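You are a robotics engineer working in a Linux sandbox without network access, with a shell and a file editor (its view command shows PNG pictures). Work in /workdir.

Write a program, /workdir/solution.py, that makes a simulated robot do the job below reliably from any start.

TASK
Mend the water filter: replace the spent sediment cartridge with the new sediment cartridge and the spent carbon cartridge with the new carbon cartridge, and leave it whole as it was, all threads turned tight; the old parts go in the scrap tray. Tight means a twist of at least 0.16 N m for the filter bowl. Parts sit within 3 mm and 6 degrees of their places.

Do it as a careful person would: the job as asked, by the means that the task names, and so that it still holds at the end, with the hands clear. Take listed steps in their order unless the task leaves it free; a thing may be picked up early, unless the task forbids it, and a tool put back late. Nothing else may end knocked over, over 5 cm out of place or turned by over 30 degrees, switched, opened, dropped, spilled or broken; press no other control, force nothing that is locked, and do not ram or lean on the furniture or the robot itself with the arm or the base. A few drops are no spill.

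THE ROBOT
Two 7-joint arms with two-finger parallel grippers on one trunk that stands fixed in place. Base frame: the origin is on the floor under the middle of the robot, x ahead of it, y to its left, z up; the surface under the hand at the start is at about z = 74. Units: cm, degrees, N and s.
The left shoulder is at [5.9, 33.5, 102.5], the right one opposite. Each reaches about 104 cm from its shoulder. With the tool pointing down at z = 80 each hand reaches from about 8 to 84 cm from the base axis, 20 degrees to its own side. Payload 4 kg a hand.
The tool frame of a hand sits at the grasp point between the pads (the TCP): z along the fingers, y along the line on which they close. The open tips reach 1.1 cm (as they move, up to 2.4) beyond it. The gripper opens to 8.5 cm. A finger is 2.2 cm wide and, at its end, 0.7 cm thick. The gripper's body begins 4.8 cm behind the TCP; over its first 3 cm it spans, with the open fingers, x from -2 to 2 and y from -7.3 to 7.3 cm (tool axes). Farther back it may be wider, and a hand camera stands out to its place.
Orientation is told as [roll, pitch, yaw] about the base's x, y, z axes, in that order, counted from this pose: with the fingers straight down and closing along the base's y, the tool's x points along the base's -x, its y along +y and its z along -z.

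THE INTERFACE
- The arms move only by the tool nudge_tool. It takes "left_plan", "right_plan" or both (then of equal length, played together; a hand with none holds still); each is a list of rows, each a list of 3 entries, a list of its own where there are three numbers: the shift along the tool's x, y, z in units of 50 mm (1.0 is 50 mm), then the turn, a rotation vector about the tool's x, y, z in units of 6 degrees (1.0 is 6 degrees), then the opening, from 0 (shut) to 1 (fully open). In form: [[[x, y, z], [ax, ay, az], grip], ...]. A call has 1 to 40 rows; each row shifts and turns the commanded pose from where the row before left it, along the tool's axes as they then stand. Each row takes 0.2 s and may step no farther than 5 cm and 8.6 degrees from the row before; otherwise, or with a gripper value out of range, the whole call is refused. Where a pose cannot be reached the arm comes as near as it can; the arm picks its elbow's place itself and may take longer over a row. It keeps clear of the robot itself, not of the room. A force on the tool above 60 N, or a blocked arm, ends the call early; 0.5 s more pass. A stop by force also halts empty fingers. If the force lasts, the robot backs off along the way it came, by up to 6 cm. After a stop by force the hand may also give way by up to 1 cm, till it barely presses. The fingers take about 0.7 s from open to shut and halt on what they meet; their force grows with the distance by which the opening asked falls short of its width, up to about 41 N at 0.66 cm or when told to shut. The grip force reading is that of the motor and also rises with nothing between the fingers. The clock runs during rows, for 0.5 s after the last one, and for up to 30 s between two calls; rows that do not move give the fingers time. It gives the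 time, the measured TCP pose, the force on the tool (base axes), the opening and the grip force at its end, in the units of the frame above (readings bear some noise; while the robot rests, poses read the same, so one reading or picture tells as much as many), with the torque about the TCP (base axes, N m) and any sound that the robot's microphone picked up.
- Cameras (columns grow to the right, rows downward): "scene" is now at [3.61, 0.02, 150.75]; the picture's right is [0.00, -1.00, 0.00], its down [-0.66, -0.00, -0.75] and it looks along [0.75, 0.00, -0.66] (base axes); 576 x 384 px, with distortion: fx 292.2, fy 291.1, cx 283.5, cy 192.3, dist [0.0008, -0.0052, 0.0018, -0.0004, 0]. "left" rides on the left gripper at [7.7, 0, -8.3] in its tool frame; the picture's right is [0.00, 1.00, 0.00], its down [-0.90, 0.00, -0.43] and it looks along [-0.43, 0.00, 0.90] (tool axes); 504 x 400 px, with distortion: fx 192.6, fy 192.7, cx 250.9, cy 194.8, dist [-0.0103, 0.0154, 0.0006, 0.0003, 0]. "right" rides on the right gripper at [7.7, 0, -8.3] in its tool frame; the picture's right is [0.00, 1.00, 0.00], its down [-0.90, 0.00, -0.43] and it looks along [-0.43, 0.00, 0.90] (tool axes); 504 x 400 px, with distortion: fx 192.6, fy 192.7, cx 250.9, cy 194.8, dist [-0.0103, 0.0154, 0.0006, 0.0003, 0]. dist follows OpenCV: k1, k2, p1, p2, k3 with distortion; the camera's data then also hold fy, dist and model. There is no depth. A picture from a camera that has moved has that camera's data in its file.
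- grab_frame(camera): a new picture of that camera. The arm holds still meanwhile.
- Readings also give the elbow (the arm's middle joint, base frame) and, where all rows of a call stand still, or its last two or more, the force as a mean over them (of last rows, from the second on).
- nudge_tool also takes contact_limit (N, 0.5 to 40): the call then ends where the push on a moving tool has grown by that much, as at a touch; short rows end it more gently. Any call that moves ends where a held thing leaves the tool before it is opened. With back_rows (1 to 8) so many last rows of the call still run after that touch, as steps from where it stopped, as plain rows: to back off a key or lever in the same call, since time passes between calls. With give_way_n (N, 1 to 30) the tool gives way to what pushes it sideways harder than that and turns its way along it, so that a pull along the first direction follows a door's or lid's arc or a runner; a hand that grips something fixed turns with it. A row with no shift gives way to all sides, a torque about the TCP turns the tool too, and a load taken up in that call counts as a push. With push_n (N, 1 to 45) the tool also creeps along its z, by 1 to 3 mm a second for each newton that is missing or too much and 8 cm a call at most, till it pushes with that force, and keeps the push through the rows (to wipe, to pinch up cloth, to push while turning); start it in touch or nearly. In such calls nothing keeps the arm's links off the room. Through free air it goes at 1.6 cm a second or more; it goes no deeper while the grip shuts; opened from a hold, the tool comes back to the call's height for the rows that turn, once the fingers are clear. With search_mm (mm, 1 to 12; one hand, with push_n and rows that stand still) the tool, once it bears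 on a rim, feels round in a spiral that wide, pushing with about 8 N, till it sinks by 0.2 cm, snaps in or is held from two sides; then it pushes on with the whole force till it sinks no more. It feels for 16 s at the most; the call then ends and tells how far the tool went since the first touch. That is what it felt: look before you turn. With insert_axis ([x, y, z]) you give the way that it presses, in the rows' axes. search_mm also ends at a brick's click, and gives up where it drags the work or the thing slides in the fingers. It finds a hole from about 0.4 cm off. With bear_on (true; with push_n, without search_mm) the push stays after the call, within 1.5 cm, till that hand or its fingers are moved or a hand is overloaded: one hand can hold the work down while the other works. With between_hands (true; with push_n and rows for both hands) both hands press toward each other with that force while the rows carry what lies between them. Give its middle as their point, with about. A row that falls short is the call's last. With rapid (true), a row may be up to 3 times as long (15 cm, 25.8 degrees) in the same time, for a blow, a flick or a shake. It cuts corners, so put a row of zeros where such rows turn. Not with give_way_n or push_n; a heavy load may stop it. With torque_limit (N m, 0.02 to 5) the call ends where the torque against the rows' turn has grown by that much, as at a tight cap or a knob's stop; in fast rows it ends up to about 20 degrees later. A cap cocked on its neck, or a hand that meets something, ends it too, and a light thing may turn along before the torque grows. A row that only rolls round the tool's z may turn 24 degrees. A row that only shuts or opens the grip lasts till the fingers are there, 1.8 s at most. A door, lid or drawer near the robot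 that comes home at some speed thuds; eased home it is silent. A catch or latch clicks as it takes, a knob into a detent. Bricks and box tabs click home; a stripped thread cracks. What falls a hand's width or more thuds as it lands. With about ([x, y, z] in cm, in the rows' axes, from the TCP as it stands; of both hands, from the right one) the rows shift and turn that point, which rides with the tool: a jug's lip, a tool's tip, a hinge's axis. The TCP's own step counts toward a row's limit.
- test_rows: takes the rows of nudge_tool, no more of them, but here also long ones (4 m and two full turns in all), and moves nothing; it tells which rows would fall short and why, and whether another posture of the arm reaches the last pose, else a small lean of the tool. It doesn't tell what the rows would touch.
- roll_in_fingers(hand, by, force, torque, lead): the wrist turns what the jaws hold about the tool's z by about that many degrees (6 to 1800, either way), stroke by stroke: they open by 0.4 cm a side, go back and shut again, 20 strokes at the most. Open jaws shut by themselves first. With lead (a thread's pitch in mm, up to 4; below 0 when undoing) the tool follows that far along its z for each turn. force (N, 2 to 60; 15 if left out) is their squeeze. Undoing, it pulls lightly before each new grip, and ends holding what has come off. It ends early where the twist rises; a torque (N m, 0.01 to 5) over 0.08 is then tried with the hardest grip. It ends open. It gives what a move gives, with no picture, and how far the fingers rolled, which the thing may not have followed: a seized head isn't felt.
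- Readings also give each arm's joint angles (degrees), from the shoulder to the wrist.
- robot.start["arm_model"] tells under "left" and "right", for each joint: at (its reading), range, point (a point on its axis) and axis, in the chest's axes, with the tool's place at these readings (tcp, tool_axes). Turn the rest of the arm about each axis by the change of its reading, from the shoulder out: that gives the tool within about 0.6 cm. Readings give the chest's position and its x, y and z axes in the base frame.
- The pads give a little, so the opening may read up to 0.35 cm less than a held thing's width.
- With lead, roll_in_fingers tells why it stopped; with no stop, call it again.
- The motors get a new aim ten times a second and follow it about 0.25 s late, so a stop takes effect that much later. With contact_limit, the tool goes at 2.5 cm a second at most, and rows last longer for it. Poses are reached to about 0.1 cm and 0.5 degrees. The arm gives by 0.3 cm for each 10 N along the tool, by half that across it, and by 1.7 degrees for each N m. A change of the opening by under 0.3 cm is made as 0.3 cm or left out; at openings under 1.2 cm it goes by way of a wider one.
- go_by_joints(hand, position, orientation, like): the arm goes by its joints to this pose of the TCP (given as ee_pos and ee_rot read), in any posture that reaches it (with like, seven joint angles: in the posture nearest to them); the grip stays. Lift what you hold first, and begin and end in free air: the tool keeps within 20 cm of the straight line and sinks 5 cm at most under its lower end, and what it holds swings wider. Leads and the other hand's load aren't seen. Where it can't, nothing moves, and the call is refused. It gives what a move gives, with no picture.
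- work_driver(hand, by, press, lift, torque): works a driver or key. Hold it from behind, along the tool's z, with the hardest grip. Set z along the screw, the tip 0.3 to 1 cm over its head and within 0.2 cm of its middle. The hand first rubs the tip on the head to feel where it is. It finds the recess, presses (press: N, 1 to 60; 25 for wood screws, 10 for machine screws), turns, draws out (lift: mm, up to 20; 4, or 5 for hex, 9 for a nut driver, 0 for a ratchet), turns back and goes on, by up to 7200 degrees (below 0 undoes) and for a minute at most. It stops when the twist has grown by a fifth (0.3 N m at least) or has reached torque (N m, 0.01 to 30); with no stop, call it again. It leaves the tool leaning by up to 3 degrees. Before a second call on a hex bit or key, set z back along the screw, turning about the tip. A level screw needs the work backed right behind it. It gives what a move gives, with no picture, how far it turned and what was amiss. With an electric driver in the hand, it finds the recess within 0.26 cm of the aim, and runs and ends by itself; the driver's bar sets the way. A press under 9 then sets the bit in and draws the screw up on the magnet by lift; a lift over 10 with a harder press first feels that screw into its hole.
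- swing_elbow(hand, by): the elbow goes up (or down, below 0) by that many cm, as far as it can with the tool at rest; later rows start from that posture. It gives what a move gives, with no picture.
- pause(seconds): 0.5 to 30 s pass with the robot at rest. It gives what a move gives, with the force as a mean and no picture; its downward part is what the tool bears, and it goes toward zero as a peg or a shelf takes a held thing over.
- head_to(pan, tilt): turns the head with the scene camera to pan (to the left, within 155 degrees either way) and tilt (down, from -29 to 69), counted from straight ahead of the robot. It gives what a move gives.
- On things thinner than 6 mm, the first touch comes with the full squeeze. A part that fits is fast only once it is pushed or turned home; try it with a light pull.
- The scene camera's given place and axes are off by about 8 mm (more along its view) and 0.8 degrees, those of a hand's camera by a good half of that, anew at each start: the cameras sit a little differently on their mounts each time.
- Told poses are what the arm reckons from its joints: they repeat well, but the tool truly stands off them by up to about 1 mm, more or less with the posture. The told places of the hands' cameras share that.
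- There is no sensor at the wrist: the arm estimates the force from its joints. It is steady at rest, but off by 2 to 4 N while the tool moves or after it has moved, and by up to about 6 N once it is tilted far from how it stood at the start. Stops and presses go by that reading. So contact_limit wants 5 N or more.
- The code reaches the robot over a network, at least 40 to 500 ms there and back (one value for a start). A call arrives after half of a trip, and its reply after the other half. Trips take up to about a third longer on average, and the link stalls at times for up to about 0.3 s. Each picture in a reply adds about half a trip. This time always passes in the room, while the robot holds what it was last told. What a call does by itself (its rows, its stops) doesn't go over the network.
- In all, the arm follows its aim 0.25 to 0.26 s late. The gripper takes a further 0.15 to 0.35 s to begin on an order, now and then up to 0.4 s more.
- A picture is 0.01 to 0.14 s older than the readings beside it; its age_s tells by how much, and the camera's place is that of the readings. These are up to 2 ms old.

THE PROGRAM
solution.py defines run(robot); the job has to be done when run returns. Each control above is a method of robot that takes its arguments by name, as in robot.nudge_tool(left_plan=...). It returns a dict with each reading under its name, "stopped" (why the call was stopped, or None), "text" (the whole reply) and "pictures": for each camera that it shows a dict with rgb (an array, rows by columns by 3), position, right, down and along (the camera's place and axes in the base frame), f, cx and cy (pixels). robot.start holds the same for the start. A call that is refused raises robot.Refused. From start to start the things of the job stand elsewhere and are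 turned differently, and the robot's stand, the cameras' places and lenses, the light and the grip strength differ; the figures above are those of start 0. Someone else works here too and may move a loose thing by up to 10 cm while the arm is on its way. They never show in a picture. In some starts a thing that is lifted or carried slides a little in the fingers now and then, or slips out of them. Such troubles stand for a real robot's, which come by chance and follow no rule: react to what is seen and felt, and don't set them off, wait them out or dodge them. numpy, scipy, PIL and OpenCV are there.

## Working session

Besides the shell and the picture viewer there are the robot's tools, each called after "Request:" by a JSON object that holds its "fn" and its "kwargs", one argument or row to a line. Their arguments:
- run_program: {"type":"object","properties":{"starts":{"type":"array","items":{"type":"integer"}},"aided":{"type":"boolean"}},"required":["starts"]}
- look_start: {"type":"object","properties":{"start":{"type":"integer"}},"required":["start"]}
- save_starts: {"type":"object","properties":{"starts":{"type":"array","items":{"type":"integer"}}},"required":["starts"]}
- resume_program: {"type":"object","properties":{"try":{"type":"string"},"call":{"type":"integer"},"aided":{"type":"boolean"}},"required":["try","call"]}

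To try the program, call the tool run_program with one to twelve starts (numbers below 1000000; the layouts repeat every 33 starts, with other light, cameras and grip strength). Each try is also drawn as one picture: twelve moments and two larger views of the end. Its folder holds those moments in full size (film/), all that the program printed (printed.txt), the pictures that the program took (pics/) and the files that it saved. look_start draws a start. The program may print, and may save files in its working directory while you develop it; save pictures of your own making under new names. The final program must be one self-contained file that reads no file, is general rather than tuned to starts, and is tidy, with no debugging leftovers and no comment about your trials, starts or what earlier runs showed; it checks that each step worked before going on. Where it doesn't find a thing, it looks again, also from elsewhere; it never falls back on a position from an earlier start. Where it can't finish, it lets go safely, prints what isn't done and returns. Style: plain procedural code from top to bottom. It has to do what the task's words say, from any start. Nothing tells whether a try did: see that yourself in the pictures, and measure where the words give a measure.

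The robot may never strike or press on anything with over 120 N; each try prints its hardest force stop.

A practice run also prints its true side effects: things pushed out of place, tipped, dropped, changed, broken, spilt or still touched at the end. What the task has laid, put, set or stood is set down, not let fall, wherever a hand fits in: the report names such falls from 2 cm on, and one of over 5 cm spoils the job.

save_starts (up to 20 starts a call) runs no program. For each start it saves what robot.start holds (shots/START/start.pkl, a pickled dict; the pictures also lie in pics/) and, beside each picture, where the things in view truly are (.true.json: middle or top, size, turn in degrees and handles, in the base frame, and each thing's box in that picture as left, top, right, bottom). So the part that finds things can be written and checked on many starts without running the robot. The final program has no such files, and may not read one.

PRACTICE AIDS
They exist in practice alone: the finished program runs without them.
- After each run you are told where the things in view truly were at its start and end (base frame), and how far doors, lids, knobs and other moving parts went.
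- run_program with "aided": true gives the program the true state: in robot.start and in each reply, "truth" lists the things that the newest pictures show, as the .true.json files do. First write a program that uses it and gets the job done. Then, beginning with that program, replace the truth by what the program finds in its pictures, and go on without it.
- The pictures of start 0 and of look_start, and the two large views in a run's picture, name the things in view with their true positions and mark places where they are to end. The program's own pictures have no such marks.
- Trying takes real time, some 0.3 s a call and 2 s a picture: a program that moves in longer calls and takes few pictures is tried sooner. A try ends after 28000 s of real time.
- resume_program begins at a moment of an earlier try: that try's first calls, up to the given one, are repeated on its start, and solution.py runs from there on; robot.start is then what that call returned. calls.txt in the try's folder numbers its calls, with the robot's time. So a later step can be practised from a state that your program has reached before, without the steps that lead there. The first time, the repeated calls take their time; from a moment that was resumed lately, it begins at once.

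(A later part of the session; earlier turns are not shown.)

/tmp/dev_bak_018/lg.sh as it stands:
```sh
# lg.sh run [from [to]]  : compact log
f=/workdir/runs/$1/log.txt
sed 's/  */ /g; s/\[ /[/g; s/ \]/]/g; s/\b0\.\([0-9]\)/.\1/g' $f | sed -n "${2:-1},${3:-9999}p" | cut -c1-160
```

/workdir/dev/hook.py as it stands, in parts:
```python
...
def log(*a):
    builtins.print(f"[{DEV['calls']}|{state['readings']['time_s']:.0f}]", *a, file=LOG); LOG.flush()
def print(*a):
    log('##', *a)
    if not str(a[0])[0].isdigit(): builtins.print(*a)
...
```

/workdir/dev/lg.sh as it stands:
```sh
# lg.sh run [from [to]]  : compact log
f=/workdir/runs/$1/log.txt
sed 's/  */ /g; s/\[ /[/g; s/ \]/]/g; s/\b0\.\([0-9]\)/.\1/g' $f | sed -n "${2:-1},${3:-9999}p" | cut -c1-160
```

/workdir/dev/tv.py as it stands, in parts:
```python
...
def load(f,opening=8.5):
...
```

Request:
{"fn": "run_program", "kwargs": {
  "starts": [23,24,22,26,1,8,9,12],
  "aided": true
}}

```text
start 23: the program ran to its end; ended at 977 s after 509 calls; force stops 0; side effects: none; picture: runs/021_start23/film.png
truly, at the start (base frame, cm): filter manifold middle [67.8, 15.4, 77.1], turned -41.0 degrees; new sediment cartridge middle [76.9, -10.0, 79.3], turned 93.0 degrees; new carbon cartridge middle [66.8, -28.4, 75.5], turned 169.0 degrees; filter bowl middle [63.7, 19.1, 83.5], turned -41.0 degrees; filter bowl middle [72.0, 11.8, 83.5], turned -41.0 degrees; spent sediment cartridge middle [63.7, 19.1, 82.9], turned -41.0 degrees; spent carbon cartridge middle [72.0, 11.8, 82.9], turned -41.0 degrees; scrap top [76.8, 38.1, 74.4], turned -83.0 degrees; cartridge board middle [72.4, -15.3, 74.7], turned -99.0 degrees
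truly, at the end (base frame, cm): filter manifold middle [67.8, 15.5, 77.1], turned -41.0 degrees; new sediment cartridge middle [63.7, 19.1, 82.9], turned 106.0 degrees; new carbon cartridge middle [72.0, 11.8, 82.9], turned -59.0 degrees; filter bowl middle [63.7, 19.1, 83.5], turned 102.0 degrees; filter bowl middle [72.0, 11.8, 83.5], turned -165.0 degrees; spent sediment cartridge middle [76.1, 41.3, 75.9], turned 126.0 degrees; spent carbon cartridge middle [77.6, 37.0, 75.9], turned 127.0 degrees; scrap top [76.8, 38.1, 74.4], turned -83.0 degrees; scrap tray middle [76.8, 38.1, 75.7], turned -83.0 degrees
cpu 23 elbows 43.41 51.91 j2 14.6

start 24: the program ran to its end; ended at 801 s after 466 calls; force stops 0; side effects: none; picture: runs/021_start24/film.png
truly, at the start (base frame, cm): filter manifold middle [48.4, -9.5, 77.1], turned -127.0 degrees; new sediment cartridge middle [48.2, -35.4, 75.5], turned -76.0 degrees; new carbon cartridge middle [69.1, -28.2, 75.5], turned 96.0 degrees; filter bowl middle [51.7, -5.1, 83.5], turned -127.0 degrees; filter bowl middle [45.0, -13.9, 83.5], turned -127.0 degrees; spent sediment cartridge middle [51.7, -5.1, 82.9], turned -127.0 degrees; spent carbon cartridge middle [45.0, -13.9, 82.9], turned -127.0 degrees; scrap top [62.6, 17.6, 74.4], turned -98.0 degrees; scrap tray middle [62.6, 17.6, 75.7], turned -98.0 degrees; cartridge board middle [58.0, -36.0, 74.7], turned -89.0 degrees
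truly, at the end (base frame, cm): 
cpu 24 elbows 35.9 54.28 j2 -36.8

start 22: the program ran to its end; ended at 965 s after 499 calls; force stops 0; side effects: none; picture: runs/021_start22/film.png
truly, at the start (base frame, cm): filter manifold middle [60.9, -0.6, 77.1], turned -56.0 degrees; new sediment cartridge middle [72.9, -17.5, 75.5], turned -18.0 degrees; new carbon cartridge middle [59.5, -27.8, 75.5], turned -85.0 degrees; filter bowl middle [57.8, 3.9, 83.5], turned -56.0 degrees; filter bowl middle [64.0, -5.2, 83.5], turned -56.0 degrees; spent sediment cartridge middle [57.8, 3.9, 82.9], turned -56.0 degrees; spent carbon cartridge middle [64.0, -5.2, 82.9], turned -56.0 degrees; scrap top [72.5, 24.7, 74.4], turned -99.0 degrees; cartridge board middle [69.3, -30.4, 74.7], turned -85.0 degrees
truly, at the end (base frame, cm): 
    the spent sediment slipped out of the fingers
    the sediment bowl is not where it was
cpu 34 elbows 39.49 45.71 j2 13.9

start 26: the program ran to its end; ended at 899 s after 499 calls; force stops 0; side effects: none; picture: runs/021_start26/film.png
truly, at the start (base frame, cm): filter manifold middle [59.4, -8.6, 77.1], turned -106.0 degrees; new sediment cartridge middle [56.3, -25.9, 79.3], turned -130.0 degrees; new carbon cartridge middle [68.5, -39.2, 75.5], turned 84.0 degrees; filter bowl middle [60.9, -3.3, 83.5], turned -106.0 degrees; filter bowl middle [57.9, -13.9, 83.5], turned -106.0 degrees; spent sediment cartridge middle [60.9, -3.3, 82.9], turned -106.0 degrees; spent carbon cartridge middle [57.9, -13.9, 82.9], turned -106.0 degrees; scrap top [63.0, 25.7, 74.4], turned -69.0 degrees; cartridge board middle [59.4, -31.1, 74.7], turned -97.0 degrees; scrap tray middle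 [63.0, 25.7, 75.7], turned -69.0 degrees; water filter leaflet middle [83.6, -12.9, 87.3], turned -91.0 degrees
truly, at the end (base frame, cm): filter manifold middle [59.4, -8.6, 77.1], turned -106.0 degrees; new sediment cartridge middle [60.8, -3.3, 82.9], turned -108.0 degrees; new carbon cartridge middle [57.9, -14.0, 82.9], turned 33.0 degrees; filter bowl middle [60.8, -3.3, 83.5], turned -6.0 degrees; filter bowl middle [57.9, -13.9, 83.5], turned 18.0 degrees; spent sediment cartridge middle [64.1, 23.3, 75.9], turned 111.0 degrees; spent carbon cartridge middle [61.8, 29.7, 75.9], turned 126.0 degrees; scrap top [63.0, 25.7, 74.4], turned -69.0 degrees; cartridge board middle [59.4, -31.1, 74.7], turned -97.0 degrees; scrap tray middle [63.0, 25.7, 75.7], turned -69.0 degrees
    the carbon bowl slipped out of the fingers
cpu 32 elbows 37.21 43.3 j2 13.7

start 1: the program ran to its end; ended at 949 s after 455 calls; force stops 0; side effects: none; picture: runs/021_start1/film.png
truly, at the start (base frame, cm): filter manifold middle [60.5, -0.7, 77.1], turned -106.0 degrees; new sediment cartridge middle [51.7, -30.8, 75.5], turned 86.0 degrees; new carbon cartridge middle [64.9, -28.8, 79.3], turned -120.0 degrees; filter bowl middle [62.1, 4.6, 83.5], turned -106.0 degrees; filter bowl middle [59.0, -6.0, 83.5], turned -106.0 degrees; spent sediment cartridge middle [62.1, 4.6, 82.9], turned -106.0 degrees; spent carbon cartridge middle [59.0, -6.0, 82.9], turned -106.0 degrees; scrap top [70.1, 31.4, 74.4], turned -103.0 degrees; cartridge board middle [62.0, -26.0, 74.7], turned -98.0 degrees; scrap tray middle [70.1, 31.4, 75.7], turned -103.0 degrees; water filter leaflet middle [88.8, -11.3, 87.3], turned -76.0 degrees
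truly, at the end (base frame, cm): filter manifold middle [60.6, -0.7, 77.1], turned -106.0 degrees; new sediment cartridge middle [62.0, 4.6, 82.9], turned -107.0 degrees; new carbon cartridge middle [59.0, -5.9, 82.9], turned -98.0 degrees; filter bowl middle [62.1, 4.6, 83.5], turned 38.0 degrees; filter bowl middle [59.0, -5.9, 83.5], turned 47.0 degrees; spent sediment cartridge middle [73.1, 31.5, 75.9], turned 156.0 degrees; spent carbon cartridge middle [66.8, 32.0, 75.9], turned 168.0 degrees; scrap top [70.1, 31.4, 74.4], turned -103.0 degrees; cartridge board middle [62.0, -26.0, 74.7], turned -98.0 degrees; scrap tray middle [70.1, 31.4, 75.7], turned -103.0 degrees
cpu 25 elbows 37.21 39.0 j2 14.7

start 8: the program ran to its end; ended at 871 s after 467 calls; force stops 0; side effects: none; picture: runs/021_start8/film.png
truly, at the start (base frame, cm): filter manifold middle [66.7, -3.8, 77.1], turned -66.0 degrees; new sediment cartridge middle [60.8, -22.8, 75.5], turned 94.0 degrees; new carbon cartridge middle [70.1, -26.8, 79.3], turned -1.0 degrees; filter bowl middle [64.5, 1.2, 83.5], turned -66.0 degrees; filter bowl middle [68.9, -8.8, 83.5], turned -66.0 degrees; spent sediment cartridge middle [64.5, 1.2, 82.9], turned -66.0 degrees; spent carbon cartridge middle [68.9, -8.8, 82.9], turned -66.0 degrees; scrap top [76.7, 29.6, 74.4], turned -97.0 degrees; cartridge board middle [70.9, -26.7, 74.7], turned -89.0 degrees
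truly, at the end (base frame, cm): filter manifold middle [66.5, -3.9, 77.1], turned -67.0 degrees; new sediment cartridge middle [64.4, 1.2, 82.9], turned -166.0 degrees; new carbon cartridge middle [68.6, -9.0, 82.9], turned -4.0 degrees; filter bowl middle [64.4, 1.2, 83.5], turned 68.0 degrees; filter bowl middle [68.6, -9.0, 83.5], turned 65.0 degrees; spent sediment cartridge middle [76.0, 26.1, 75.9], turned 53.0 degrees; spent carbon cartridge middle [77.4, 30.7, 75.9], turned 53.0 degrees; scrap top [76.7, 29.6, 74.4], turned -97.0 degrees; cartridge board middle [70.9, -26.7, 74.7], turned -89.0 degrees; scrap tray middle [76.7, 29.6, 75.7], turned -97.0 degrees
cpu 25 elbows 47.9 47.11 j2 14.3

start 9: the program ran to its end; ended at 853 s after 462 calls; force stops 0; side effects: none; picture: runs/021_start9/film.png
truly, at the start (base frame, cm): filter manifold middle [57.8, 6.5, 77.1], turned -116.0 degrees; new sediment cartridge middle [71.9, -10.9, 75.5], turned -74.0 degrees; new carbon cartridge middle [65.6, -30.2, 75.5], turned 5.0 degrees; filter bowl middle [60.2, 11.5, 83.5], turned -116.0 degrees; filter bowl middle [55.3, 1.6, 83.5], turned -116.0 degrees; spent sediment cartridge middle [60.2, 11.5, 82.9], turned -116.0 degrees; spent carbon cartridge middle [55.3, 1.6, 82.9], turned -116.0 degrees; scrap top [69.0, 38.5, 74.4], turned -65.0 degrees; cartridge board middle [63.7, -16.7, 74.7], turned -85.0 degrees; scrap tray middle [69.0, 38.5, 75.7], turned -65.0 degrees; water filter leaflet middle [88.1, -2.2, 87.3], turned -99.0 degrees
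truly, at the end (base frame, cm): 
cpu 22 elbows 43.91 40.5 j2 14.5

start 12: the program ran to its end; ended at 833 s after 486 calls; force stops 0; side effects: none; picture: runs/021_start12/film.png
truly, at the start (base frame, cm): filter manifold middle [63.4, 1.1, 77.1], turned -59.0 degrees; new sediment cartridge middle [60.5, -19.1, 79.3], turned 31.0 degrees; new carbon cartridge middle [73.9, -23.4, 75.5], turned -91.0 degrees; filter bowl middle [60.5, 5.7, 83.5], turned -59.0 degrees; filter bowl middle [66.2, -3.6, 83.5], turned -59.0 degrees; spent sediment cartridge middle [60.5, 5.7, 82.9], turned -59.0 degrees; spent carbon cartridge middle [66.2, -3.6, 82.9], turned -59.0 degrees; scrap top [67.0, 26.1, 74.4], turned -96.0 degrees; scrap tray middle [67.0, 26.1, 75.7], turned -96.0 degrees; cartridge board middle [63.7, -25.7, 74.7], turned -87.0 degrees; water filter leaflet middle [88.4, 5.3, 87.3], turned -92.0 degrees
truly, at the end (base frame, cm): 
cpu 29 elbows 43.7 40.1 j2 13.4
```

```bash
cd /workdir/dev && cat > chk.py <<'E'
import sys,glob,pickle,re,numpy as np
for pat in sys.argv[1:]:
  for d in sorted(glob.glob(f'/workdir/runs/{pat}')):
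    fs=sorted(glob.glob(d+'/v*.pkl'))
    if not fs: continue
    t=pickle.load(open(fs[-1],'rb'))['truth']; g=lambda n:[x for x in t if x['name']==n]
    L=open(d+'/log.txt').read(); fin=[]
    for blk in L.split('##'):
        if 'tighten' in blk.split('\n')[0]: fin.append('/'.join(re.findall(r'borne (\S+)',blk)[-2:]))
    print(d.split('/')[-1],' '.join(f"{n.split()[0][0]}{n.split()[1][0]}:{','.join(str(x['centre'][2]) for x in g(n))}" for n in ('filter bowl','new sediment cartridge','new carbon cartridge','spent sediment cartridge','spent carbon cartridge')),fin)
E
python3 chk.py '021_*'; ls ../runs/021_start24 | grep -v '^v[0-9]'; ls ../runs/021_start24/film ../runs/021_start24/pics | head -30; tail -3 ../runs/021_start24/calls.txt;  tail -3 ../runs/021_start23/calls.txt
```

```text
021_start1 fb:83.5,83.5 ns:82.9 nc:82.9 ss:75.9 sc:75.9 ['0.11/0.87', '0.14/0.74']
021_start12 fb:83.5,86.7 ns:82.9 nc:82.9 ss:75.9 sc:75.9 ['0.22/0.65', '0.27/0.61']
021_start22 fb:83.5,86.9 ns:82.9 nc:82.9 ss:75.9 sc:75.9 ['0.26/0.76', '0.29/0.79']
021_start23 fb:83.5,83.5 ns:82.9 nc:82.9 ss:75.9 sc:75.9 ['0.42/0.36', '0.37/0.62']
021_start24 fb:83.5,84.4 ns:82.9 nc:82.9 ss:75.9 sc:75.9 ['0.38/0.53', '0.01/0.78']
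021_start26 fb:83.5,83.5 ns:82.9 nc:82.9 ss:75.9 sc:75.9 ['0.04/0.76', '0.40/0.52']
021_start8 fb:83.5,83.5 ns:82.9 nc:82.9 ss:75.9 sc:75.9 ['-0.01/0.71', '0.24/0.64']
021_start9 fb:83.5,84.4 ns:82.9 nc:82.9 ss:75.9 sc:75.9 ['0.53/0.33', '-0.06/0.60']
calls.txt
film
film.png
log.txt
pics
printed.txt
solution.py
../runs/021_start24/film:
00_0s.png
01_35s.png
02_60s.png
03_92s.png
04_143s.png
05_211s.png
06_264s.png
07_365s.png
08_508s.png
09_632s.png
10_743s.png
11_801s.png

../runs/021_start24/pics:
000_left.json
000_left.png
000_right.json
000_right.png
000_scene.json
000_scene.png
010_scene.json
010_scene.png
013_left.json
013_left.png
017_left.json
017_left.png
022_left.json
022_left.png
028_right.json
464 797.4 s test_rows
465 800.7 s nudge_tool
466 800.8 s grab_frame
507 973.8 s test_rows
508 977.0 s nudge_tool
509 977.2 s grab_frame
```

View /workdir/runs/021_start24/film.png

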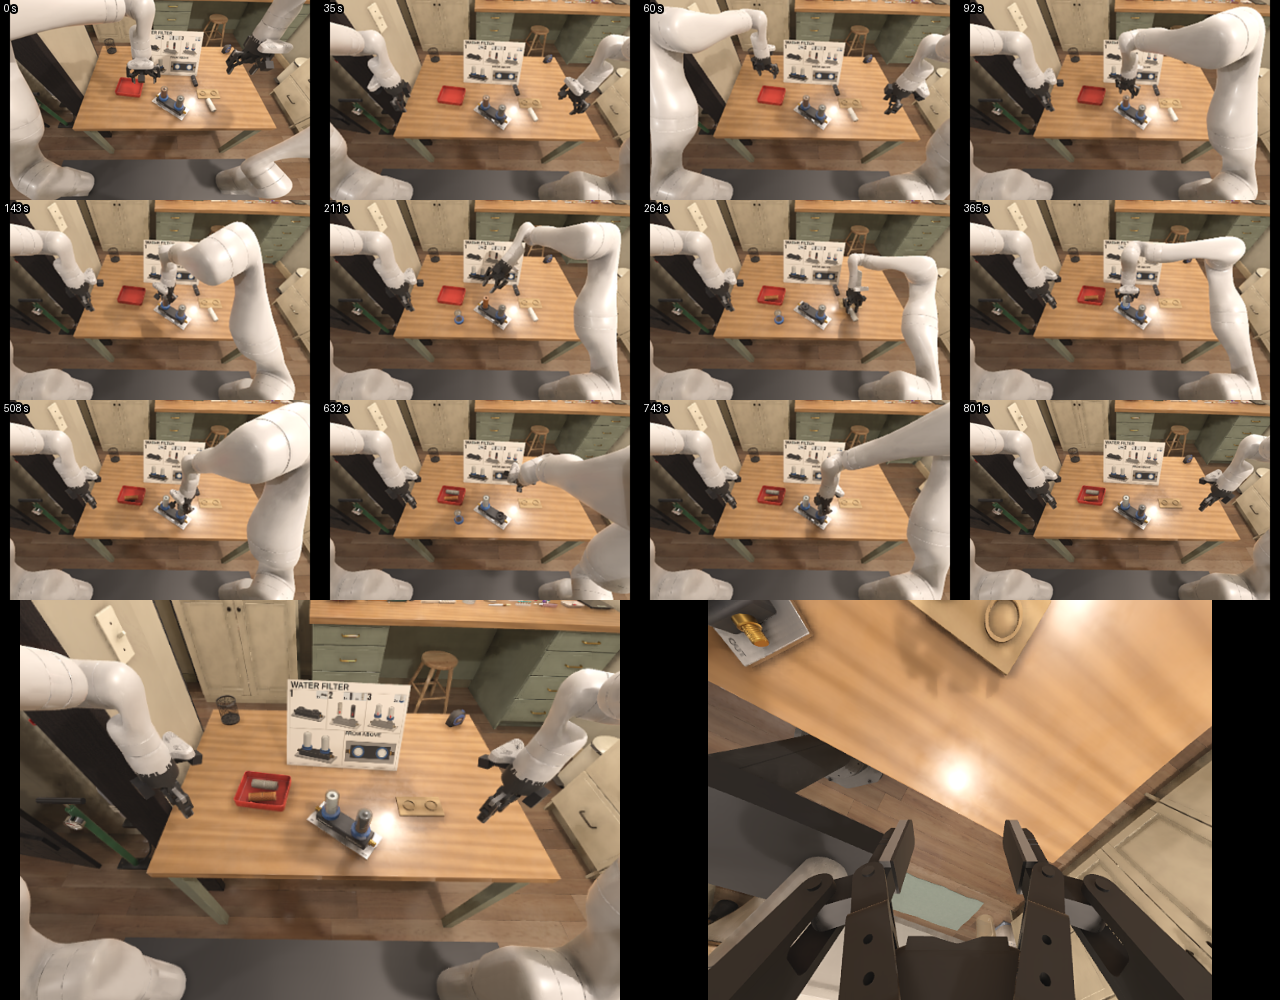

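```bash
cd /workdir/dev && for s in 24 12; do sh lg.sh 021_start$s | grep -v 'test:\|SWING' | tail -42 | cut -c1-130; echo; done; ls ../runs/021_start24/pics | wc -l; ls ../runs/021_start24/v*.jpg | wc -l
```

```text
[381|651] plan right c0.3 slant-0 lean0 y0 o6.7 r15 [43.99 11.07 80.5] post[58. 54. -18. 0. 50.]
[384|657] v57 r carbon bowl .85 n84 d[-.05 -.14 0.] err [-.06 -.18 -.02] tilt 0/0
[387|662] v58 r carbon bowl .88 n82 d[.05 .14 0.] err [-.01 -.03 -.02] tilt 0/0
[389|666] at [-.02 -.02 .01] [55.7, 50.4, 12.7, 74.9, -11.8, 56.0, 26.6]
[392|672] ## 672 s: put the carbon bowl down (socket)
[393|672] v59 HAND .90 was [.01 0. 6.54] -0 now [.02 .08 6.59] 0 true [.06 .08 6.54] 0
[396|675] v60 HAND .93 was [.02 .08 6.59] 0 now [.04 .06 6.59] 0 true [.01 -.07 6.58] -1
[396|675] v60 r manifold .97 n110 d[-.01 0. 0.] err [.09 -.04 0.] tilt 0/0
[398|677] drop right c0.0 slant0 lean0 y0 o5.3 r10 [45.08 -13.87 86.09] post[45. 45. -26. -0. 29.] [-8.5, 62.7, 34.7]
[400|681] v61 HAND .85 was [.04 .06 6.59] 0 now [.03 .08 6.58] 0 true [.07 .03 6.57] 0
[400|681] v61 r manifold .97 n92 d[-.04 -.05 0.] err [.05 -.08 0.] tilt 0/0
[403|686] stop: the force on the tool ch [45.04, -13.94, 86.06] F [-3.7, -.3, 1.9] Tz -.16 w 4.29 14
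[403|686] feel short -.02
[406|689] v62 r carbon bowl .94 n84 d[.04 .02 -.04] err [0. -.07 -.06] tilt 1/0
[406|689] v62 r carbon bowl .95 n82 d[.04 .02 .92] err [-.01 -.09 -.1] tilt 1/0
[406|689] v62 r carbon bowl .96 n82 d[.04 .03 -1.] err [.02 -.05 -.02] tilt 0/0
[406|689] ## 689 s: tighten the carbon bowl
[406|689] plan right c0.0 slant-0 lean0 y0 o6.4 r10 [45.11 -13.95 86.] post[45. 45. -34. 0. 29.]
[409|690] v63 r manifold .93 n138 d[.05 .05 0.] err [.1 -.04 0.] tilt 0/0
[411|693] v64 r manifold .98 n128 d[-.02 -.04 0.] err [.08 -.07 0.] tilt 0/0
[414|698] at [.01 -.02 -.09] [37.7, 30.4, 17.1, 105.0, -11.9, 46.1, 45.7]
[419|708] stop: [45.05, -13.7, 85.8] F [-3.6, 3.7, -1.6] Tz -.04 w 4.29 31
[422|712] borne .05 [1090, 247]
[427|726] stop: [45.05, -13.76, 85.62] F [-4.3, 5.5, -.8] Tz -.02 w 4.19 32
[430|729] borne -.02 [1090, 498]
[435|743] stop: [45.04, -13.78, 85.34] F [-3.9, 5.2, .9] Tz -.11 w 4.22 33
[438|747] borne .03 [1090, 757]
[443|761] stop: [45.04, -13.78, 85.15] F [-4.0, 4.3, -2.2] Tz -.12 w 4.29 33
[446|765] borne .01 [1090, 1016]
[452|774] stop: [45.15, -13.89, 85.13] F [-3.3, 2.1, -.2] Tz -.1 w 4.22 4
[453|785] stop: [45.15, -13.93, 85.12] F [-1.3, -.5, -1.8] Tz .09 w 4.22 40
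[454|787] stop: the torque grew by the a [45.18, -13.99, 85.11] F [-1.1, 1.0, -2.1] Tz -.27 w 4.16 40
[460|793] borne .78 [1090, 1086]
[462|794] v65 r manifold .93 n149 d[.02 -0. 0.] err [.1 -.07 0.] tilt 0/0
[462|794] v65 r carbon bowl .90 n82 d[-0. -.02 .02] err [.08 -.08 -.9] tilt 0/0
[462|794] ## 794 s: look the work over
[466|801] v66 s leaflet .92 n112 d[.01 -.01 0.] 
[466|801] v66 s SEARCH leaflet .91 [83.94 -11.04 87.2] 
[466|801] v66 s manifold .87 n151 d[.02 .04 0.] err [.13 -.04 0.] tilt 0/0
[466|801] v66 s tray .91 n80 d[.65 -.09 0.] err [.81 .03 0.] tilt 0/None
[466|801] v66 s spent sediment .71 n56 d[.02 .25 0.] err [.56 .12 .09] tilt 90/90
[466|801] v66 s spent carbon .82 n57 d[.71 .17 0.] err [.7 .08 .18] tilt 89/90

[399|680] ## 680 s: take the carbon bowl
[399|680] plan right c0.2 slant20 lean20 y0 o6.7 r15 [50.11 -6.96 80.5] post[48. 36. 83. 33. 41.]
[404|688] v57 r carbon bowl .91 n82 d[-.02 -.07 0.] err [-.01 -.03 -.02] tilt 0/0
[409|696] v58 r carbon bowl .78 n82 d[-.04 -.02 0.] err [-.06 -.05 -.02] tilt 0/0
[411|700] at [.04 .04 -.03] [24.4, 40.6, 8.0, 102.1, -41.3, 38.2, -75.5]
[414|706] ## 706 s: put the carbon bowl down (socket)
[415|706] v59 HAND .77 was [2.27 0. 6.08] 20 now [2.29 .01 5.91] 21 true [2.17 -.05 6.12] 20
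[418|709] v60 HAND .83 was [2.29 .01 5.91] 21 now [2.28 .04 5.89] 21 true [2.22 -0. 6.13] 20
[418|709] v60 r manifold .91 n113 d[.07 -.08 0.] err [.04 0. 0.] tilt 0/0
[419|710] drop right c0.3 slant21 lean21 y0 o5.3 r10 [66.27 -3.56 85.81] post[61. 49. 120. 20. 50.] [-33.8, 65.3, -116.2]
[421|714] v61 HAND .94 was [2.28 .04 5.89] 21 now [2.29 .07 5.9] 21 true [2.2 .08 6.15] 20
[421|714] v61 r manifold .97 n105 d[-.03 0. 0.] err [.02 0. 0.] tilt 0/0
[425|720] stop: the force on the tool ch [66.23, -3.59, 86.03] F [.2, -3.3, 4.0] Tz .03 w 4.29 14
[425|720] feel short .20
[428|722] v62 r carbon bowl .71 n80 d[0. -.1 .21] err [-.02 -.06 -2.11] tilt 0/1
[428|722] v62 r carbon bowl .74 n81 d[.03 -.03 1.02] err [-.01 -.03 -2.3] tilt 0/1
[428|722] v62 r carbon bowl .75 n80 d[0. -.11 -.76] err [-.02 -.08 -2.08] tilt 0/1
[428|722] ## 722 s: tighten the carbon bowl
[428|722] plan right c1.8 slant-0 lean0 y0 o6.4 r10 [66.18 -3.59 86.] post[69. 78. 109. 0. 60.]
[431|725] v63 r manifold .94 n133 d[.06 .02 0.] err [.08 .02 0.] tilt 0/0
[434|729] v64 r manifold .93 n107 d[0. -.02 0.] err [.08 0. 0.] tilt 0/0
[435|732] at [-.01 .01 -.02] [33.1, 60.4, 22.5, 43.1, -19.7, 79.3, -100.2]
[440|747] stop: [66.25, -3.51, 85.73] F [-1.0, -.9, 1.0] Tz -.05 w 4.21 35
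[443|750] borne .03 [1090, 275]
[448|766] stop: [66.22, -3.54, 85.53] F [-2.6, -3.5, 1.5] Tz -.04 w 4.29 36
[451|769] borne .07 [1090, 562]
[456|785] stop: [66.24, -3.52, 85.29] F [-1.4, -.4, 1.2] Tz -.07 w 4.29 37
[459|789] borne .02 [1090, 857]
[464|802] stop: [66.14, -3.6, 85.11] F [-2.4, -5.5, 2.0] Tz -.06 w 4.21 23
[465|812] stop: [66.17, -3.56, 85.07] F [-1.7, -6.1, .5] Tz .26 w 4.16 40
[473|819] borne .27 [1090, 1083]
[475|822] stop: the torque grew by the a [66.28, -3.62, 85.05] F [.9, -3.8, .1] Tz -.13 w 4.16 40
[480|827] borne .61 [1090, 1085]
[482|828] v65 r manifold .95 n106 d[-.02 0. 0.] err [.07 0. 0.] tilt 0/0
[482|828] v65 r carbon bowl .87 n82 d[-.02 -.02 .02] err [.02 -0. -3.2] tilt 0/1
[482|828] ## 828 s: look the work over
[486|833] v66 s leaflet 1.00 n108 d[0. 0. 0.] 
[486|833] v66 s SEARCH leaflet 1.00 [86.62 5.44 87.2] 
[486|833] v66 s manifold .89 n151 d[-.04 .01 0.] err [.03 .01 0.] tilt 0/0
[486|833] v66 s tray .76 n80 d[.48 .2 0.] err [.46 .16 0.] tilt 0/None
[486|833] v66 s spent sediment .96 n57 d[.25 .03 0.] err [.18 .05 .04] tilt 90/90
[486|833] v66 s spent carbon .92 n48 d[.15 -.19 0.] err [.07 -.13 .05] tilt 90/90

138
66
```

Request:
{"fn": "run_program", "kwargs": {
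  "starts": [2,3,6,11,13,14,17,19,20,25,30,28],
  "aided": true
}}

```text
start 2: the program ran to its end; ended at 952 s after 529 calls; force stops 0; side effects: none; picture: runs/022_start2/film.png
truly, at the start (base frame, cm): filter manifold middle [62.7, 2.5, 77.1], turned -102.0 degrees; new sediment cartridge middle [57.8, -29.1, 78.5], turned 51.0 degrees; new carbon cartridge middle [63.4, -23.2, 79.3], turned 179.0 degrees; filter bowl middle [63.8, 7.9, 83.5], turned -102.0 degrees; filter bowl middle [61.6, -2.9, 83.5], turned -102.0 degrees; spent sediment cartridge middle [63.8, 7.9, 82.9], turned -102.0 degrees; spent carbon cartridge middle [61.6, -2.9, 82.9], turned -102.0 degrees; scrap top [70.0, 33.7, 74.4], turned -83.0 degrees; cartridge board middle [66.4, -21.4, 74.7], turned -83.0 degrees; scrap tray middle [70.0, 33.7, 75.7], turned -83.0 degrees
truly, at the end (base frame, cm): filter manifold middle [62.6, 2.5, 77.1], turned -102.0 degrees; new sediment cartridge middle [63.7, 7.9, 82.9], turned -73.0 degrees; new carbon cartridge middle [61.6, -3.0, 82.9], turned 170.0 degrees; filter bowl middle [63.7, 7.9, 83.5], turned 48.0 degrees; filter bowl middle [61.5, -2.9, 83.5], turned -50.0 degrees; spent sediment cartridge middle [72.2, 33.4, 75.9], turned -7.0 degrees; spent carbon cartridge middle [66.6, 32.7, 75.9], turned -8.0 degrees; scrap top [70.0, 33.7, 74.4], turned -83.0 degrees; scrap tray middle [70.0, 33.7, 75.7], turned -83.0 degrees; cartridge board middle [66.4, -21.4, 74.7], turned -83.0 degrees
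    something is under the sediment bowl
cpu 27 elbows 51.2 43.9 j2 10.7

start 3: the program ran to its end; ended at 1416 s after 788 calls; force stops 0; side effects: tf bowl carbon on the floor; picture: runs/022_start3/film.png
truly, at the start (base frame, cm): filter manifold middle [60.0, -4.6, 77.1], turned -102.0 degrees; new sediment cartridge middle [64.5, -29.6, 79.3], turned 172.0 degrees; new carbon cartridge middle [76.5, -26.7, 75.5], turned 93.0 degrees; filter bowl middle [61.2, 0.8, 83.5], turned -102.0 degrees; filter bowl middle [58.8, -10.0, 83.5], turned -102.0 degrees; spent sediment cartridge middle [61.2, 0.8, 82.9], turned -102.0 degrees; spent carbon cartridge middle [58.8, -10.0, 82.9], turned -102.0 degrees; scrap top [72.2, 24.4, 74.4], turned -60.0 degrees; cartridge board middle [68.0, -31.0, 74.7], turned -90.0 degrees; scrap tray middle [72.2, 24.4, 75.7], turned -60.0 degrees
truly, at the end (base frame, cm): filter manifold middle [60.0, -4.6, 77.1], turned -103.0 degrees; new sediment cartridge middle [61.3, 0.7, 82.9], turned 58.0 degrees; new carbon cartridge middle [76.5, -26.7, 75.5], turned 93.0 degrees; filter bowl middle [61.2, 0.8, 83.5], turned 46.0 degrees; filter bowl middle [-12.2, -32.0, 4.9], turned 159.0 degrees; spent sediment cartridge middle [73.9, 21.6, 75.9], turned 120.0 degrees; spent carbon cartridge middle [58.8, -10.0, 82.9], turned -103.0 degrees; scrap top [72.2, 24.4, 74.4], turned -60.0 degrees; cartridge board middle [68.0, -31.0, 74.7], turned -90.0 degrees; scrap tray middle [72.2, 24.4, 75.7], turned -60.0 degrees
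    the carbon bowl slipped out of the fingers
    the carbon bowl is nowhere to be seen
    the carbon bowl is nowhere to be seen
    the carbon bowl is nowhere to be seen
    the carbon bowl is nowhere to be seen
    the carbon bowl is nowhere to be seen
    the carbon bowl is nowhere to be seen
    the carbon bowl is nowhere to be seen
Not done: the spent carbon cartridge is not in the scrap tray
Not done: the new carbon cartridge is not in its socket
Not done: the carbon bowl is not screwed on tight
cpu 95 elbows 37.82 42.53 j2 13.8

start 6: the program ran to its end; ended at 880 s after 470 calls; force stops 0; side effects: none; picture: runs/022_start6/film.png
truly, at the start (base frame, cm): filter manifold middle [59.8, -4.4, 77.1], turned -93.0 degrees; new sediment cartridge middle [58.4, -33.2, 79.3], turned 73.0 degrees; new carbon cartridge middle [69.3, -24.6, 78.5], turned 9.0 degrees; filter bowl middle [60.1, 1.1, 83.5], turned -93.0 degrees; filter bowl middle [59.6, -9.9, 83.5], turned -93.0 degrees; spent sediment cartridge middle [60.1, 1.1, 82.9], turned -93.0 degrees; spent carbon cartridge middle [59.6, -9.9, 82.9], turned -93.0 degrees; scrap top [69.6, 26.2, 74.4], turned -92.0 degrees; cartridge board middle [61.2, -30.4, 74.7], turned -79.0 degrees; scrap tray middle [69.6, 26.2, 75.7], turned -92.0 degrees
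truly, at the end (base frame, cm): filter manifold middle [59.8, -4.4, 77.1], turned -93.0 degrees; new sediment cartridge middle [60.1, 1.1, 82.9], turned -61.0 degrees; new carbon cartridge middle [59.6, -9.9, 82.9], turned 31.0 degrees; filter bowl middle [60.1, 1.1, 83.5], turned 33.0 degrees; filter bowl middle [59.6, -9.9, 83.5], turned 75.0 degrees; spent sediment cartridge middle [72.6, 25.4, 75.9], turned 165.0 degrees; spent carbon cartridge middle [68.2, 28.1, 75.9], turned 164.0 degrees; scrap top [69.6, 26.2, 74.4], turned -92.0 degrees; cartridge board middle [61.2, -30.4, 74.7], turned -79.0 degrees; scrap tray middle [69.6, 26.2, 75.7], turned -92.0 degrees
cpu 26 elbows 36.89 43.79 j2 13.8

start 11: the program ran to its end; ended at 1842 s after 956 calls; force stops 0; side effects: none; picture: runs/022_start11/film.png
truly, at the start (base frame, cm): filter manifold middle [57.6, 4.0, 77.1], turned -95.0 degrees; new sediment cartridge middle [66.8, -11.4, 75.5], turned 170.0 degrees; new carbon cartridge middle [56.4, -39.1, 75.5], turned -11.0 degrees; filter bowl middle [58.1, 9.5, 83.5], turned -95.0 degrees; filter bowl middle [57.0, -1.5, 83.5], turned -95.0 degrees; spent sediment cartridge middle [58.1, 9.5, 82.9], turned -95.0 degrees; spent carbon cartridge middle [57.0, -1.5, 82.9], turned -95.0 degrees; scrap top [66.8, 31.1, 74.4], turned -84.0 degrees; cartridge board middle [61.9, -25.5, 74.7], turned -94.0 degrees; scrap tray middle [66.8, 31.1, 75.7], turned -84.0 degrees
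truly, at the end (base frame, cm): 
    the new sediment is not where it was
    the spent carbon is not where it was
    the spent carbon is nowhere to be seen
    the spent carbon is nowhere to be seen
    the spent carbon has moved
    the spent carbon is not where it was
    the spent carbon is not where it was
    no hand can take the spent carbon
    the spent carbon is not where it was
Not done: the spent carbon cartridge is not in the scrap tray
cpu 81 elbows 44.1 49.0 j2 9.1

start 13: the program ran to its end; ended at 820 s after 458 calls; force stops 0; side effects: none; picture: runs/022_start13/film.png
truly, at the start (base frame, cm): filter manifold middle [55.0, -2.4, 77.1], turned -52.0 degrees; new sediment cartridge middle [60.2, -39.0, 75.5], turned 169.0 degrees; new carbon cartridge middle [57.8, -18.4, 78.5], turned 57.0 degrees; filter bowl middle [51.6, 2.0, 83.5], turned -52.0 degrees; filter bowl middle [58.3, -6.7, 83.5], turned -52.0 degrees; spent sediment cartridge middle [51.6, 2.0, 82.9], turned -52.0 degrees; spent carbon cartridge middle [58.3, -6.7, 82.9], turned -52.0 degrees; scrap top [67.0, 27.0, 74.4], turned -90.0 degrees; cartridge board middle [62.7, -25.7, 74.7], turned -104.0 degrees; scrap tray middle [67.0, 27.0, 75.7], turned -90.0 degrees
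truly, at the end (base frame, cm): filter manifold middle [55.0, -2.4, 77.1], turned -52.0 degrees; new sediment cartridge middle [51.6, 1.9, 82.9], turned 42.0 degrees; new carbon cartridge middle [58.3, -6.7, 82.9], turned 72.0 degrees; filter bowl middle [51.6, 1.9, 83.5], turned 95.0 degrees; filter bowl middle [58.3, -6.7, 83.5], turned 105.0 degrees; spent sediment cartridge middle [69.4, 26.4, 75.9], turned 165.0 degrees; spent carbon cartridge middle [64.4, 25.8, 75.9], turned -14.0 degrees; scrap top [67.0, 27.0, 74.4], turned -90.0 degrees; cartridge board middle [62.7, -25.7, 74.7], turned -104.0 degrees; scrap tray middle [67.0, 27.0, 75.7], turned -90.0 degrees
cpu 27 elbows 49.81 45.8 j2 11.9

start 14: the program ran to its end; ended at 878 s after 472 calls; force stops 0; side effects: none; picture: runs/022_start14/film.png
truly, at the start (base frame, cm): filter manifold middle [59.9, -1.9, 77.1], turned -54.0 degrees; new sediment cartridge middle [68.9, -26.3, 79.3], turned -13.0 degrees; new carbon cartridge middle [63.4, -32.9, 79.3], turned 75.0 degrees; filter bowl middle [56.6, 2.5, 83.5], turned -54.0 degrees; filter bowl middle [63.2, -6.3, 83.5], turned -54.0 degrees; spent sediment cartridge middle [56.6, 2.5, 82.9], turned -54.0 degrees; spent carbon cartridge middle [63.2, -6.3, 82.9], turned -54.0 degrees; scrap top [74.3, 28.5, 74.4], turned -94.0 degrees; cartridge board middle [65.8, -26.4, 74.7], turned -88.0 degrees; scrap tray middle [74.3, 28.5, 75.7], turned -94.0 degrees
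truly, at the end (base frame, cm): filter manifold middle [59.9, -1.9, 77.1], turned -54.0 degrees; new sediment cartridge middle [56.7, 2.5, 82.9], turned 31.0 degrees; new carbon cartridge middle [63.3, -6.3, 82.9], turned 67.0 degrees; filter bowl middle [56.7, 2.5, 83.5], turned 58.0 degrees; filter bowl middle [63.2, -6.3, 83.5], turned 81.0 degrees; spent sediment cartridge middle [77.1, 27.5, 75.9], turned 163.0 degrees; spent carbon cartridge middle [72.5, 30.7, 75.9], turned 161.0 degrees; scrap top [74.3, 28.5, 74.4], turned -94.0 degrees; cartridge board middle [65.8, -26.4, 74.7], turned -88.0 degrees; scrap tray middle [74.3, 28.5, 75.7], turned -94.0 degrees
    the sediment bowl is not where it was
cpu 28 elbows 40.52 46.01 j2 13.5

start 17: the program ran to its end; ended at 890 s after 473 calls; force stops 0; side effects: none; picture: runs/022_start17/film.png
truly, at the start (base frame, cm): filter manifold middle [65.4, 4.0, 77.1], turned -105.0 degrees; new sediment cartridge middle [62.2, -14.0, 75.5], turned 4.0 degrees; new carbon cartridge middle [77.4, -31.1, 75.5], turned -89.0 degrees; filter bowl middle [66.9, 9.3, 83.5], turned -105.0 degrees; filter bowl middle [64.0, -1.3, 83.5], turned -105.0 degrees; spent sediment cartridge middle [66.9, 9.3, 82.9], turned -105.0 degrees; spent carbon cartridge middle [64.0, -1.3, 82.9], turned -105.0 degrees; scrap top [74.2, 30.6, 74.4], turned -64.0 degrees; cartridge board middle [66.6, -26.6, 74.7], turned -85.0 degrees; scrap tray middle [74.2, 30.6, 75.7], turned -64.0 degrees
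truly, at the end (base frame, cm): filter manifold middle [65.4, 4.0, 77.1], turned -106.0 degrees; new sediment cartridge middle [66.9, 9.3, 82.9], turned 90.0 degrees; new carbon cartridge middle [63.9, -1.4, 82.9], turned 78.0 degrees; filter bowl middle [66.9, 9.3, 83.5], turned 35.0 degrees; filter bowl middle [63.9, -1.3, 83.5], turned -175.0 degrees; spent sediment cartridge middle [75.5, 28.2, 75.9], turned 115.0 degrees; spent carbon cartridge middle [72.6, 34.7, 75.9], turned 131.0 degrees; scrap top [74.2, 30.6, 74.4], turned -64.0 degrees; cartridge board middle [66.6, -26.6, 74.7], turned -85.0 degrees; scrap tray middle [74.2, 30.6, 75.7], turned -64.0 degrees
    the carbon bowl slipped out of the fingers
cpu 25 elbows 47.1 48.7 j2 13.7

start 19: the program ran to its end; ended at 840 s after 477 calls; force stops 0; side effects: none; picture: runs/022_start19/film.png
truly, at the start (base frame, cm): filter manifold middle [53.5, 4.4, 77.1], turned -126.0 degrees; new sediment cartridge middle [60.5, -19.8, 79.3], turned -75.0 degrees; new carbon cartridge middle [53.7, -28.5, 79.3], turned 134.0 degrees; filter bowl middle [56.8, 8.8, 83.5], turned -126.0 degrees; filter bowl middle [50.3, -0.1, 83.5], turned -126.0 degrees; spent sediment cartridge middle [56.8, 8.8, 82.9], turned -126.0 degrees; spent carbon cartridge middle [50.3, -0.1, 82.9], turned -126.0 degrees; scrap top [66.6, 29.4, 74.4], turned -96.0 degrees; cartridge board middle [57.0, -24.3, 74.7], turned -89.0 degrees; scrap tray middle [66.6, 29.4, 75.7], turned -96.0 degrees; water filter leaflet middle [82.3, -6.9, 87.3], turned -98.0 degrees
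truly, at the end (base frame, cm): filter manifold middle [53.5, 4.4, 77.1], turned -126.0 degrees; new sediment cartridge middle [56.8, 8.8, 82.9], turned -104.0 degrees; new carbon cartridge middle [50.2, 0.0, 82.9], turned -179.0 degrees; filter bowl middle [56.8, 8.8, 83.5], turned 22.0 degrees; filter bowl middle [50.2, 0.0, 83.5], turned 18.0 degrees; spent sediment cartridge middle [69.4, 28.4, 75.9], turned 159.0 degrees; spent carbon cartridge middle [64.4, 31.2, 75.9], turned 173.0 degrees; scrap top [66.6, 29.4, 74.4], turned -96.0 degrees; cartridge board middle [57.0, -24.3, 74.7], turned -89.0 degrees; scrap tray middle [66.6, 29.4, 75.7], turned -96.0 degrees
cpu 26 elbows 40.42 37.18 j2 13.6

start 20: the program ran to its end; ended at 896 s after 469 calls; force stops 0; side effects: none; picture: runs/022_start20/film.png
truly, at the start (base frame, cm): filter manifold middle [54.9, 6.0, 77.1], turned -91.0 degrees; new sediment cartridge middle [61.4, -19.6, 79.3], turned -27.0 degrees; new carbon cartridge middle [54.6, -23.5, 79.3], turned 141.0 degrees; filter bowl middle [55.0, 11.5, 83.5], turned -91.0 degrees; filter bowl middle [54.8, 0.5, 83.5], turned -91.0 degrees; spent sediment cartridge middle [55.0, 11.5, 82.9], turned -91.0 degrees; spent carbon cartridge middle [54.8, 0.5, 82.9], turned -91.0 degrees; scrap top [66.7, 33.2, 74.4], turned -107.0 degrees; scrap tray middle [66.7, 33.2, 75.7], turned -107.0 degrees; cartridge board middle [58.3, -20.2, 74.7], turned -95.0 degrees
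truly, at the end (base frame, cm): filter manifold middle [55.0, 6.0, 77.1], turned -91.0 degrees; new sediment cartridge middle [55.0, 11.4, 82.9], turned 57.0 degrees; new carbon cartridge middle [54.8, 0.4, 82.9], turned 155.0 degrees; filter bowl middle [55.1, 11.5, 83.5], turned 62.0 degrees; filter bowl middle [54.8, 0.5, 83.5], turned 68.0 degrees; spent sediment cartridge middle [69.0, 31.9, 75.9], turned 147.0 degrees; spent carbon cartridge middle [64.9, 35.4, 75.9], turned 163.0 degrees; scrap top [66.7, 33.2, 74.4], turned -107.0 degrees; scrap tray middle [66.7, 33.2, 75.7], turned -107.0 degrees; cartridge board middle [58.3, -20.2, 74.7], turned -95.0 degrees
cpu 26 elbows 43.0 39.89 j2 14.6

start 25: the program ran to its end; ended at 821 s after 453 calls; force stops 0; side effects: none; picture: runs/022_start25/film.png
truly, at the start (base frame, cm): filter manifold middle [64.9, -7.2, 77.1], turned -93.0 degrees; new sediment cartridge middle [70.4, -27.3, 79.3], turned -77.0 degrees; new carbon cartridge middle [64.9, -42.3, 75.5], turned -48.0 degrees; filter bowl middle [65.3, -1.7, 83.5], turned -93.0 degrees; filter bowl middle [64.6, -12.7, 83.5], turned -93.0 degrees; spent sediment cartridge middle [65.3, -1.7, 82.9], turned -93.0 degrees; spent carbon cartridge middle [64.6, -12.7, 82.9], turned -93.0 degrees; scrap top [71.8, 26.6, 74.4], turned -117.0 degrees; cartridge board middle [71.2, -31.0, 74.7], turned -77.0 degrees; scrap tray middle [71.8, 26.6, 75.7], turned -117.0 degrees
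truly, at the end (base frame, cm): filter manifold middle [64.9, -7.2, 77.1], turned -94.0 degrees; new sediment cartridge middle [65.3, -1.7, 82.9], turned -153.0 degrees; new carbon cartridge middle [64.5, -12.7, 82.9], turned 38.0 degrees; filter bowl middle [65.2, -1.7, 83.5], turned 56.0 degrees; filter bowl middle [64.5, -12.7, 83.5], turned 57.0 degrees; spent sediment cartridge middle [74.0, 24.9, 75.9], turned 135.0 degrees; spent carbon cartridge middle [69.9, 29.3, 75.9], turned 153.0 degrees; scrap top [71.8, 26.6, 74.4], turned -117.0 degrees; cartridge board middle [71.2, -31.0, 74.7], turned -77.0 degrees; scrap tray middle [71.8, 26.6, 75.7], turned -117.0 degrees
cpu 23 elbows 37.11 61.19 j2 13.9

start 30: the program ran to its end; ended at 884 s after 483 calls; force stops 0; side effects: none; picture: runs/022_start30/film.png
truly, at the start (base frame, cm): filter manifold middle [55.1, 4.7, 77.1], turned -127.0 degrees; new sediment cartridge middle [63.6, -20.7, 79.3], turned 97.0 degrees; new carbon cartridge middle [60.2, -34.1, 75.5], turned 12.0 degrees; filter bowl middle [58.4, 9.1, 83.5], turned -127.0 degrees; filter bowl middle [51.8, 0.3, 83.5], turned -127.0 degrees; spent sediment cartridge middle [58.4, 9.1, 82.9], turned -127.0 degrees; spent carbon cartridge middle [51.8, 0.3, 82.9], turned -127.0 degrees; scrap top [67.8, 32.9, 74.4], turned -90.0 degrees; cartridge board middle [60.0, -21.2, 74.7], turned -83.0 degrees; scrap tray middle [67.8, 32.9, 75.7], turned -90.0 degrees
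truly, at the end (base frame, cm): filter manifold middle [55.1, 4.7, 77.1], turned -127.0 degrees; new sediment cartridge middle [58.4, 9.1, 82.9], turned 90.0 degrees; new carbon cartridge middle [51.8, 0.2, 82.9], turned 57.0 degrees; filter bowl middle [58.4, 9.1, 83.5], turned 23.0 degrees; filter bowl middle [51.8, 0.3, 83.5], turned 7.0 degrees; spent sediment cartridge middle [70.9, 32.2, 75.9], turned 165.0 degrees; spent carbon cartridge middle [65.6, 34.5, 75.9], turned 179.0 degrees; scrap top [67.8, 32.9, 74.4], turned -90.0 degrees; scrap tray middle [67.8, 32.9, 75.7], turned -90.0 degrees; cartridge board middle [60.0, -21.2, 74.7], turned -83.0 degrees
    the sediment bowl slipped out of the fingers
cpu 29 elbows 45.01 40.0 j2 15.2

start 28: the program ran to its end; ended at 841 s after 486 calls; force stops 0; side effects: none; picture: runs/022_start28/film.png
truly, at the start (base frame, cm): filter manifold middle [55.0, -6.7, 77.1], turned -77.0 degrees; new sediment cartridge middle [55.5, -20.4, 77.4], turned 172.0 degrees; new carbon cartridge middle [67.4, -36.5, 75.5], turned 99.0 degrees; filter bowl middle [53.8, -1.3, 83.5], turned -77.0 degrees; filter bowl middle [56.2, -12.1, 83.5], turned -77.0 degrees; spent sediment cartridge middle [53.8, -1.3, 82.9], turned -77.0 degrees; spent carbon cartridge middle [56.2, -12.1, 82.9], turned -77.0 degrees; scrap top [68.7, 24.1, 74.4], turned -114.0 degrees; cartridge board middle [56.7, -31.6, 74.7], turned -81.0 degrees; scrap tray middle [68.7, 24.1, 75.7], turned -114.0 degrees
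truly, at the end (base frame, cm): filter manifold middle [55.0, -6.7, 77.1], turned -77.0 degrees; new sediment cartridge middle [53.8, -1.3, 82.9], turned 55.0 degrees; new carbon cartridge middle [56.2, -12.1, 82.9], turned -51.0 degrees; filter bowl middle [53.8, -1.3, 83.5], turned 31.0 degrees; filter bowl middle [56.2, -12.1, 83.5], turned 86.0 degrees; spent sediment cartridge middle [71.5, 22.1, 75.9], turned 139.0 degrees; spent carbon cartridge middle [67.1, 26.6, 75.9], turned 156.0 degrees; scrap top [68.7, 24.1, 74.4], turned -114.0 degrees; cartridge board middle [56.7, -31.6, 74.7], turned -81.0 degrees; scrap tray middle [68.7, 24.1, 75.7], turned -114.0 degrees
    the sediment bowl is not where it was
cpu 29 elbows 37.0 55.9 j2 9.6
```

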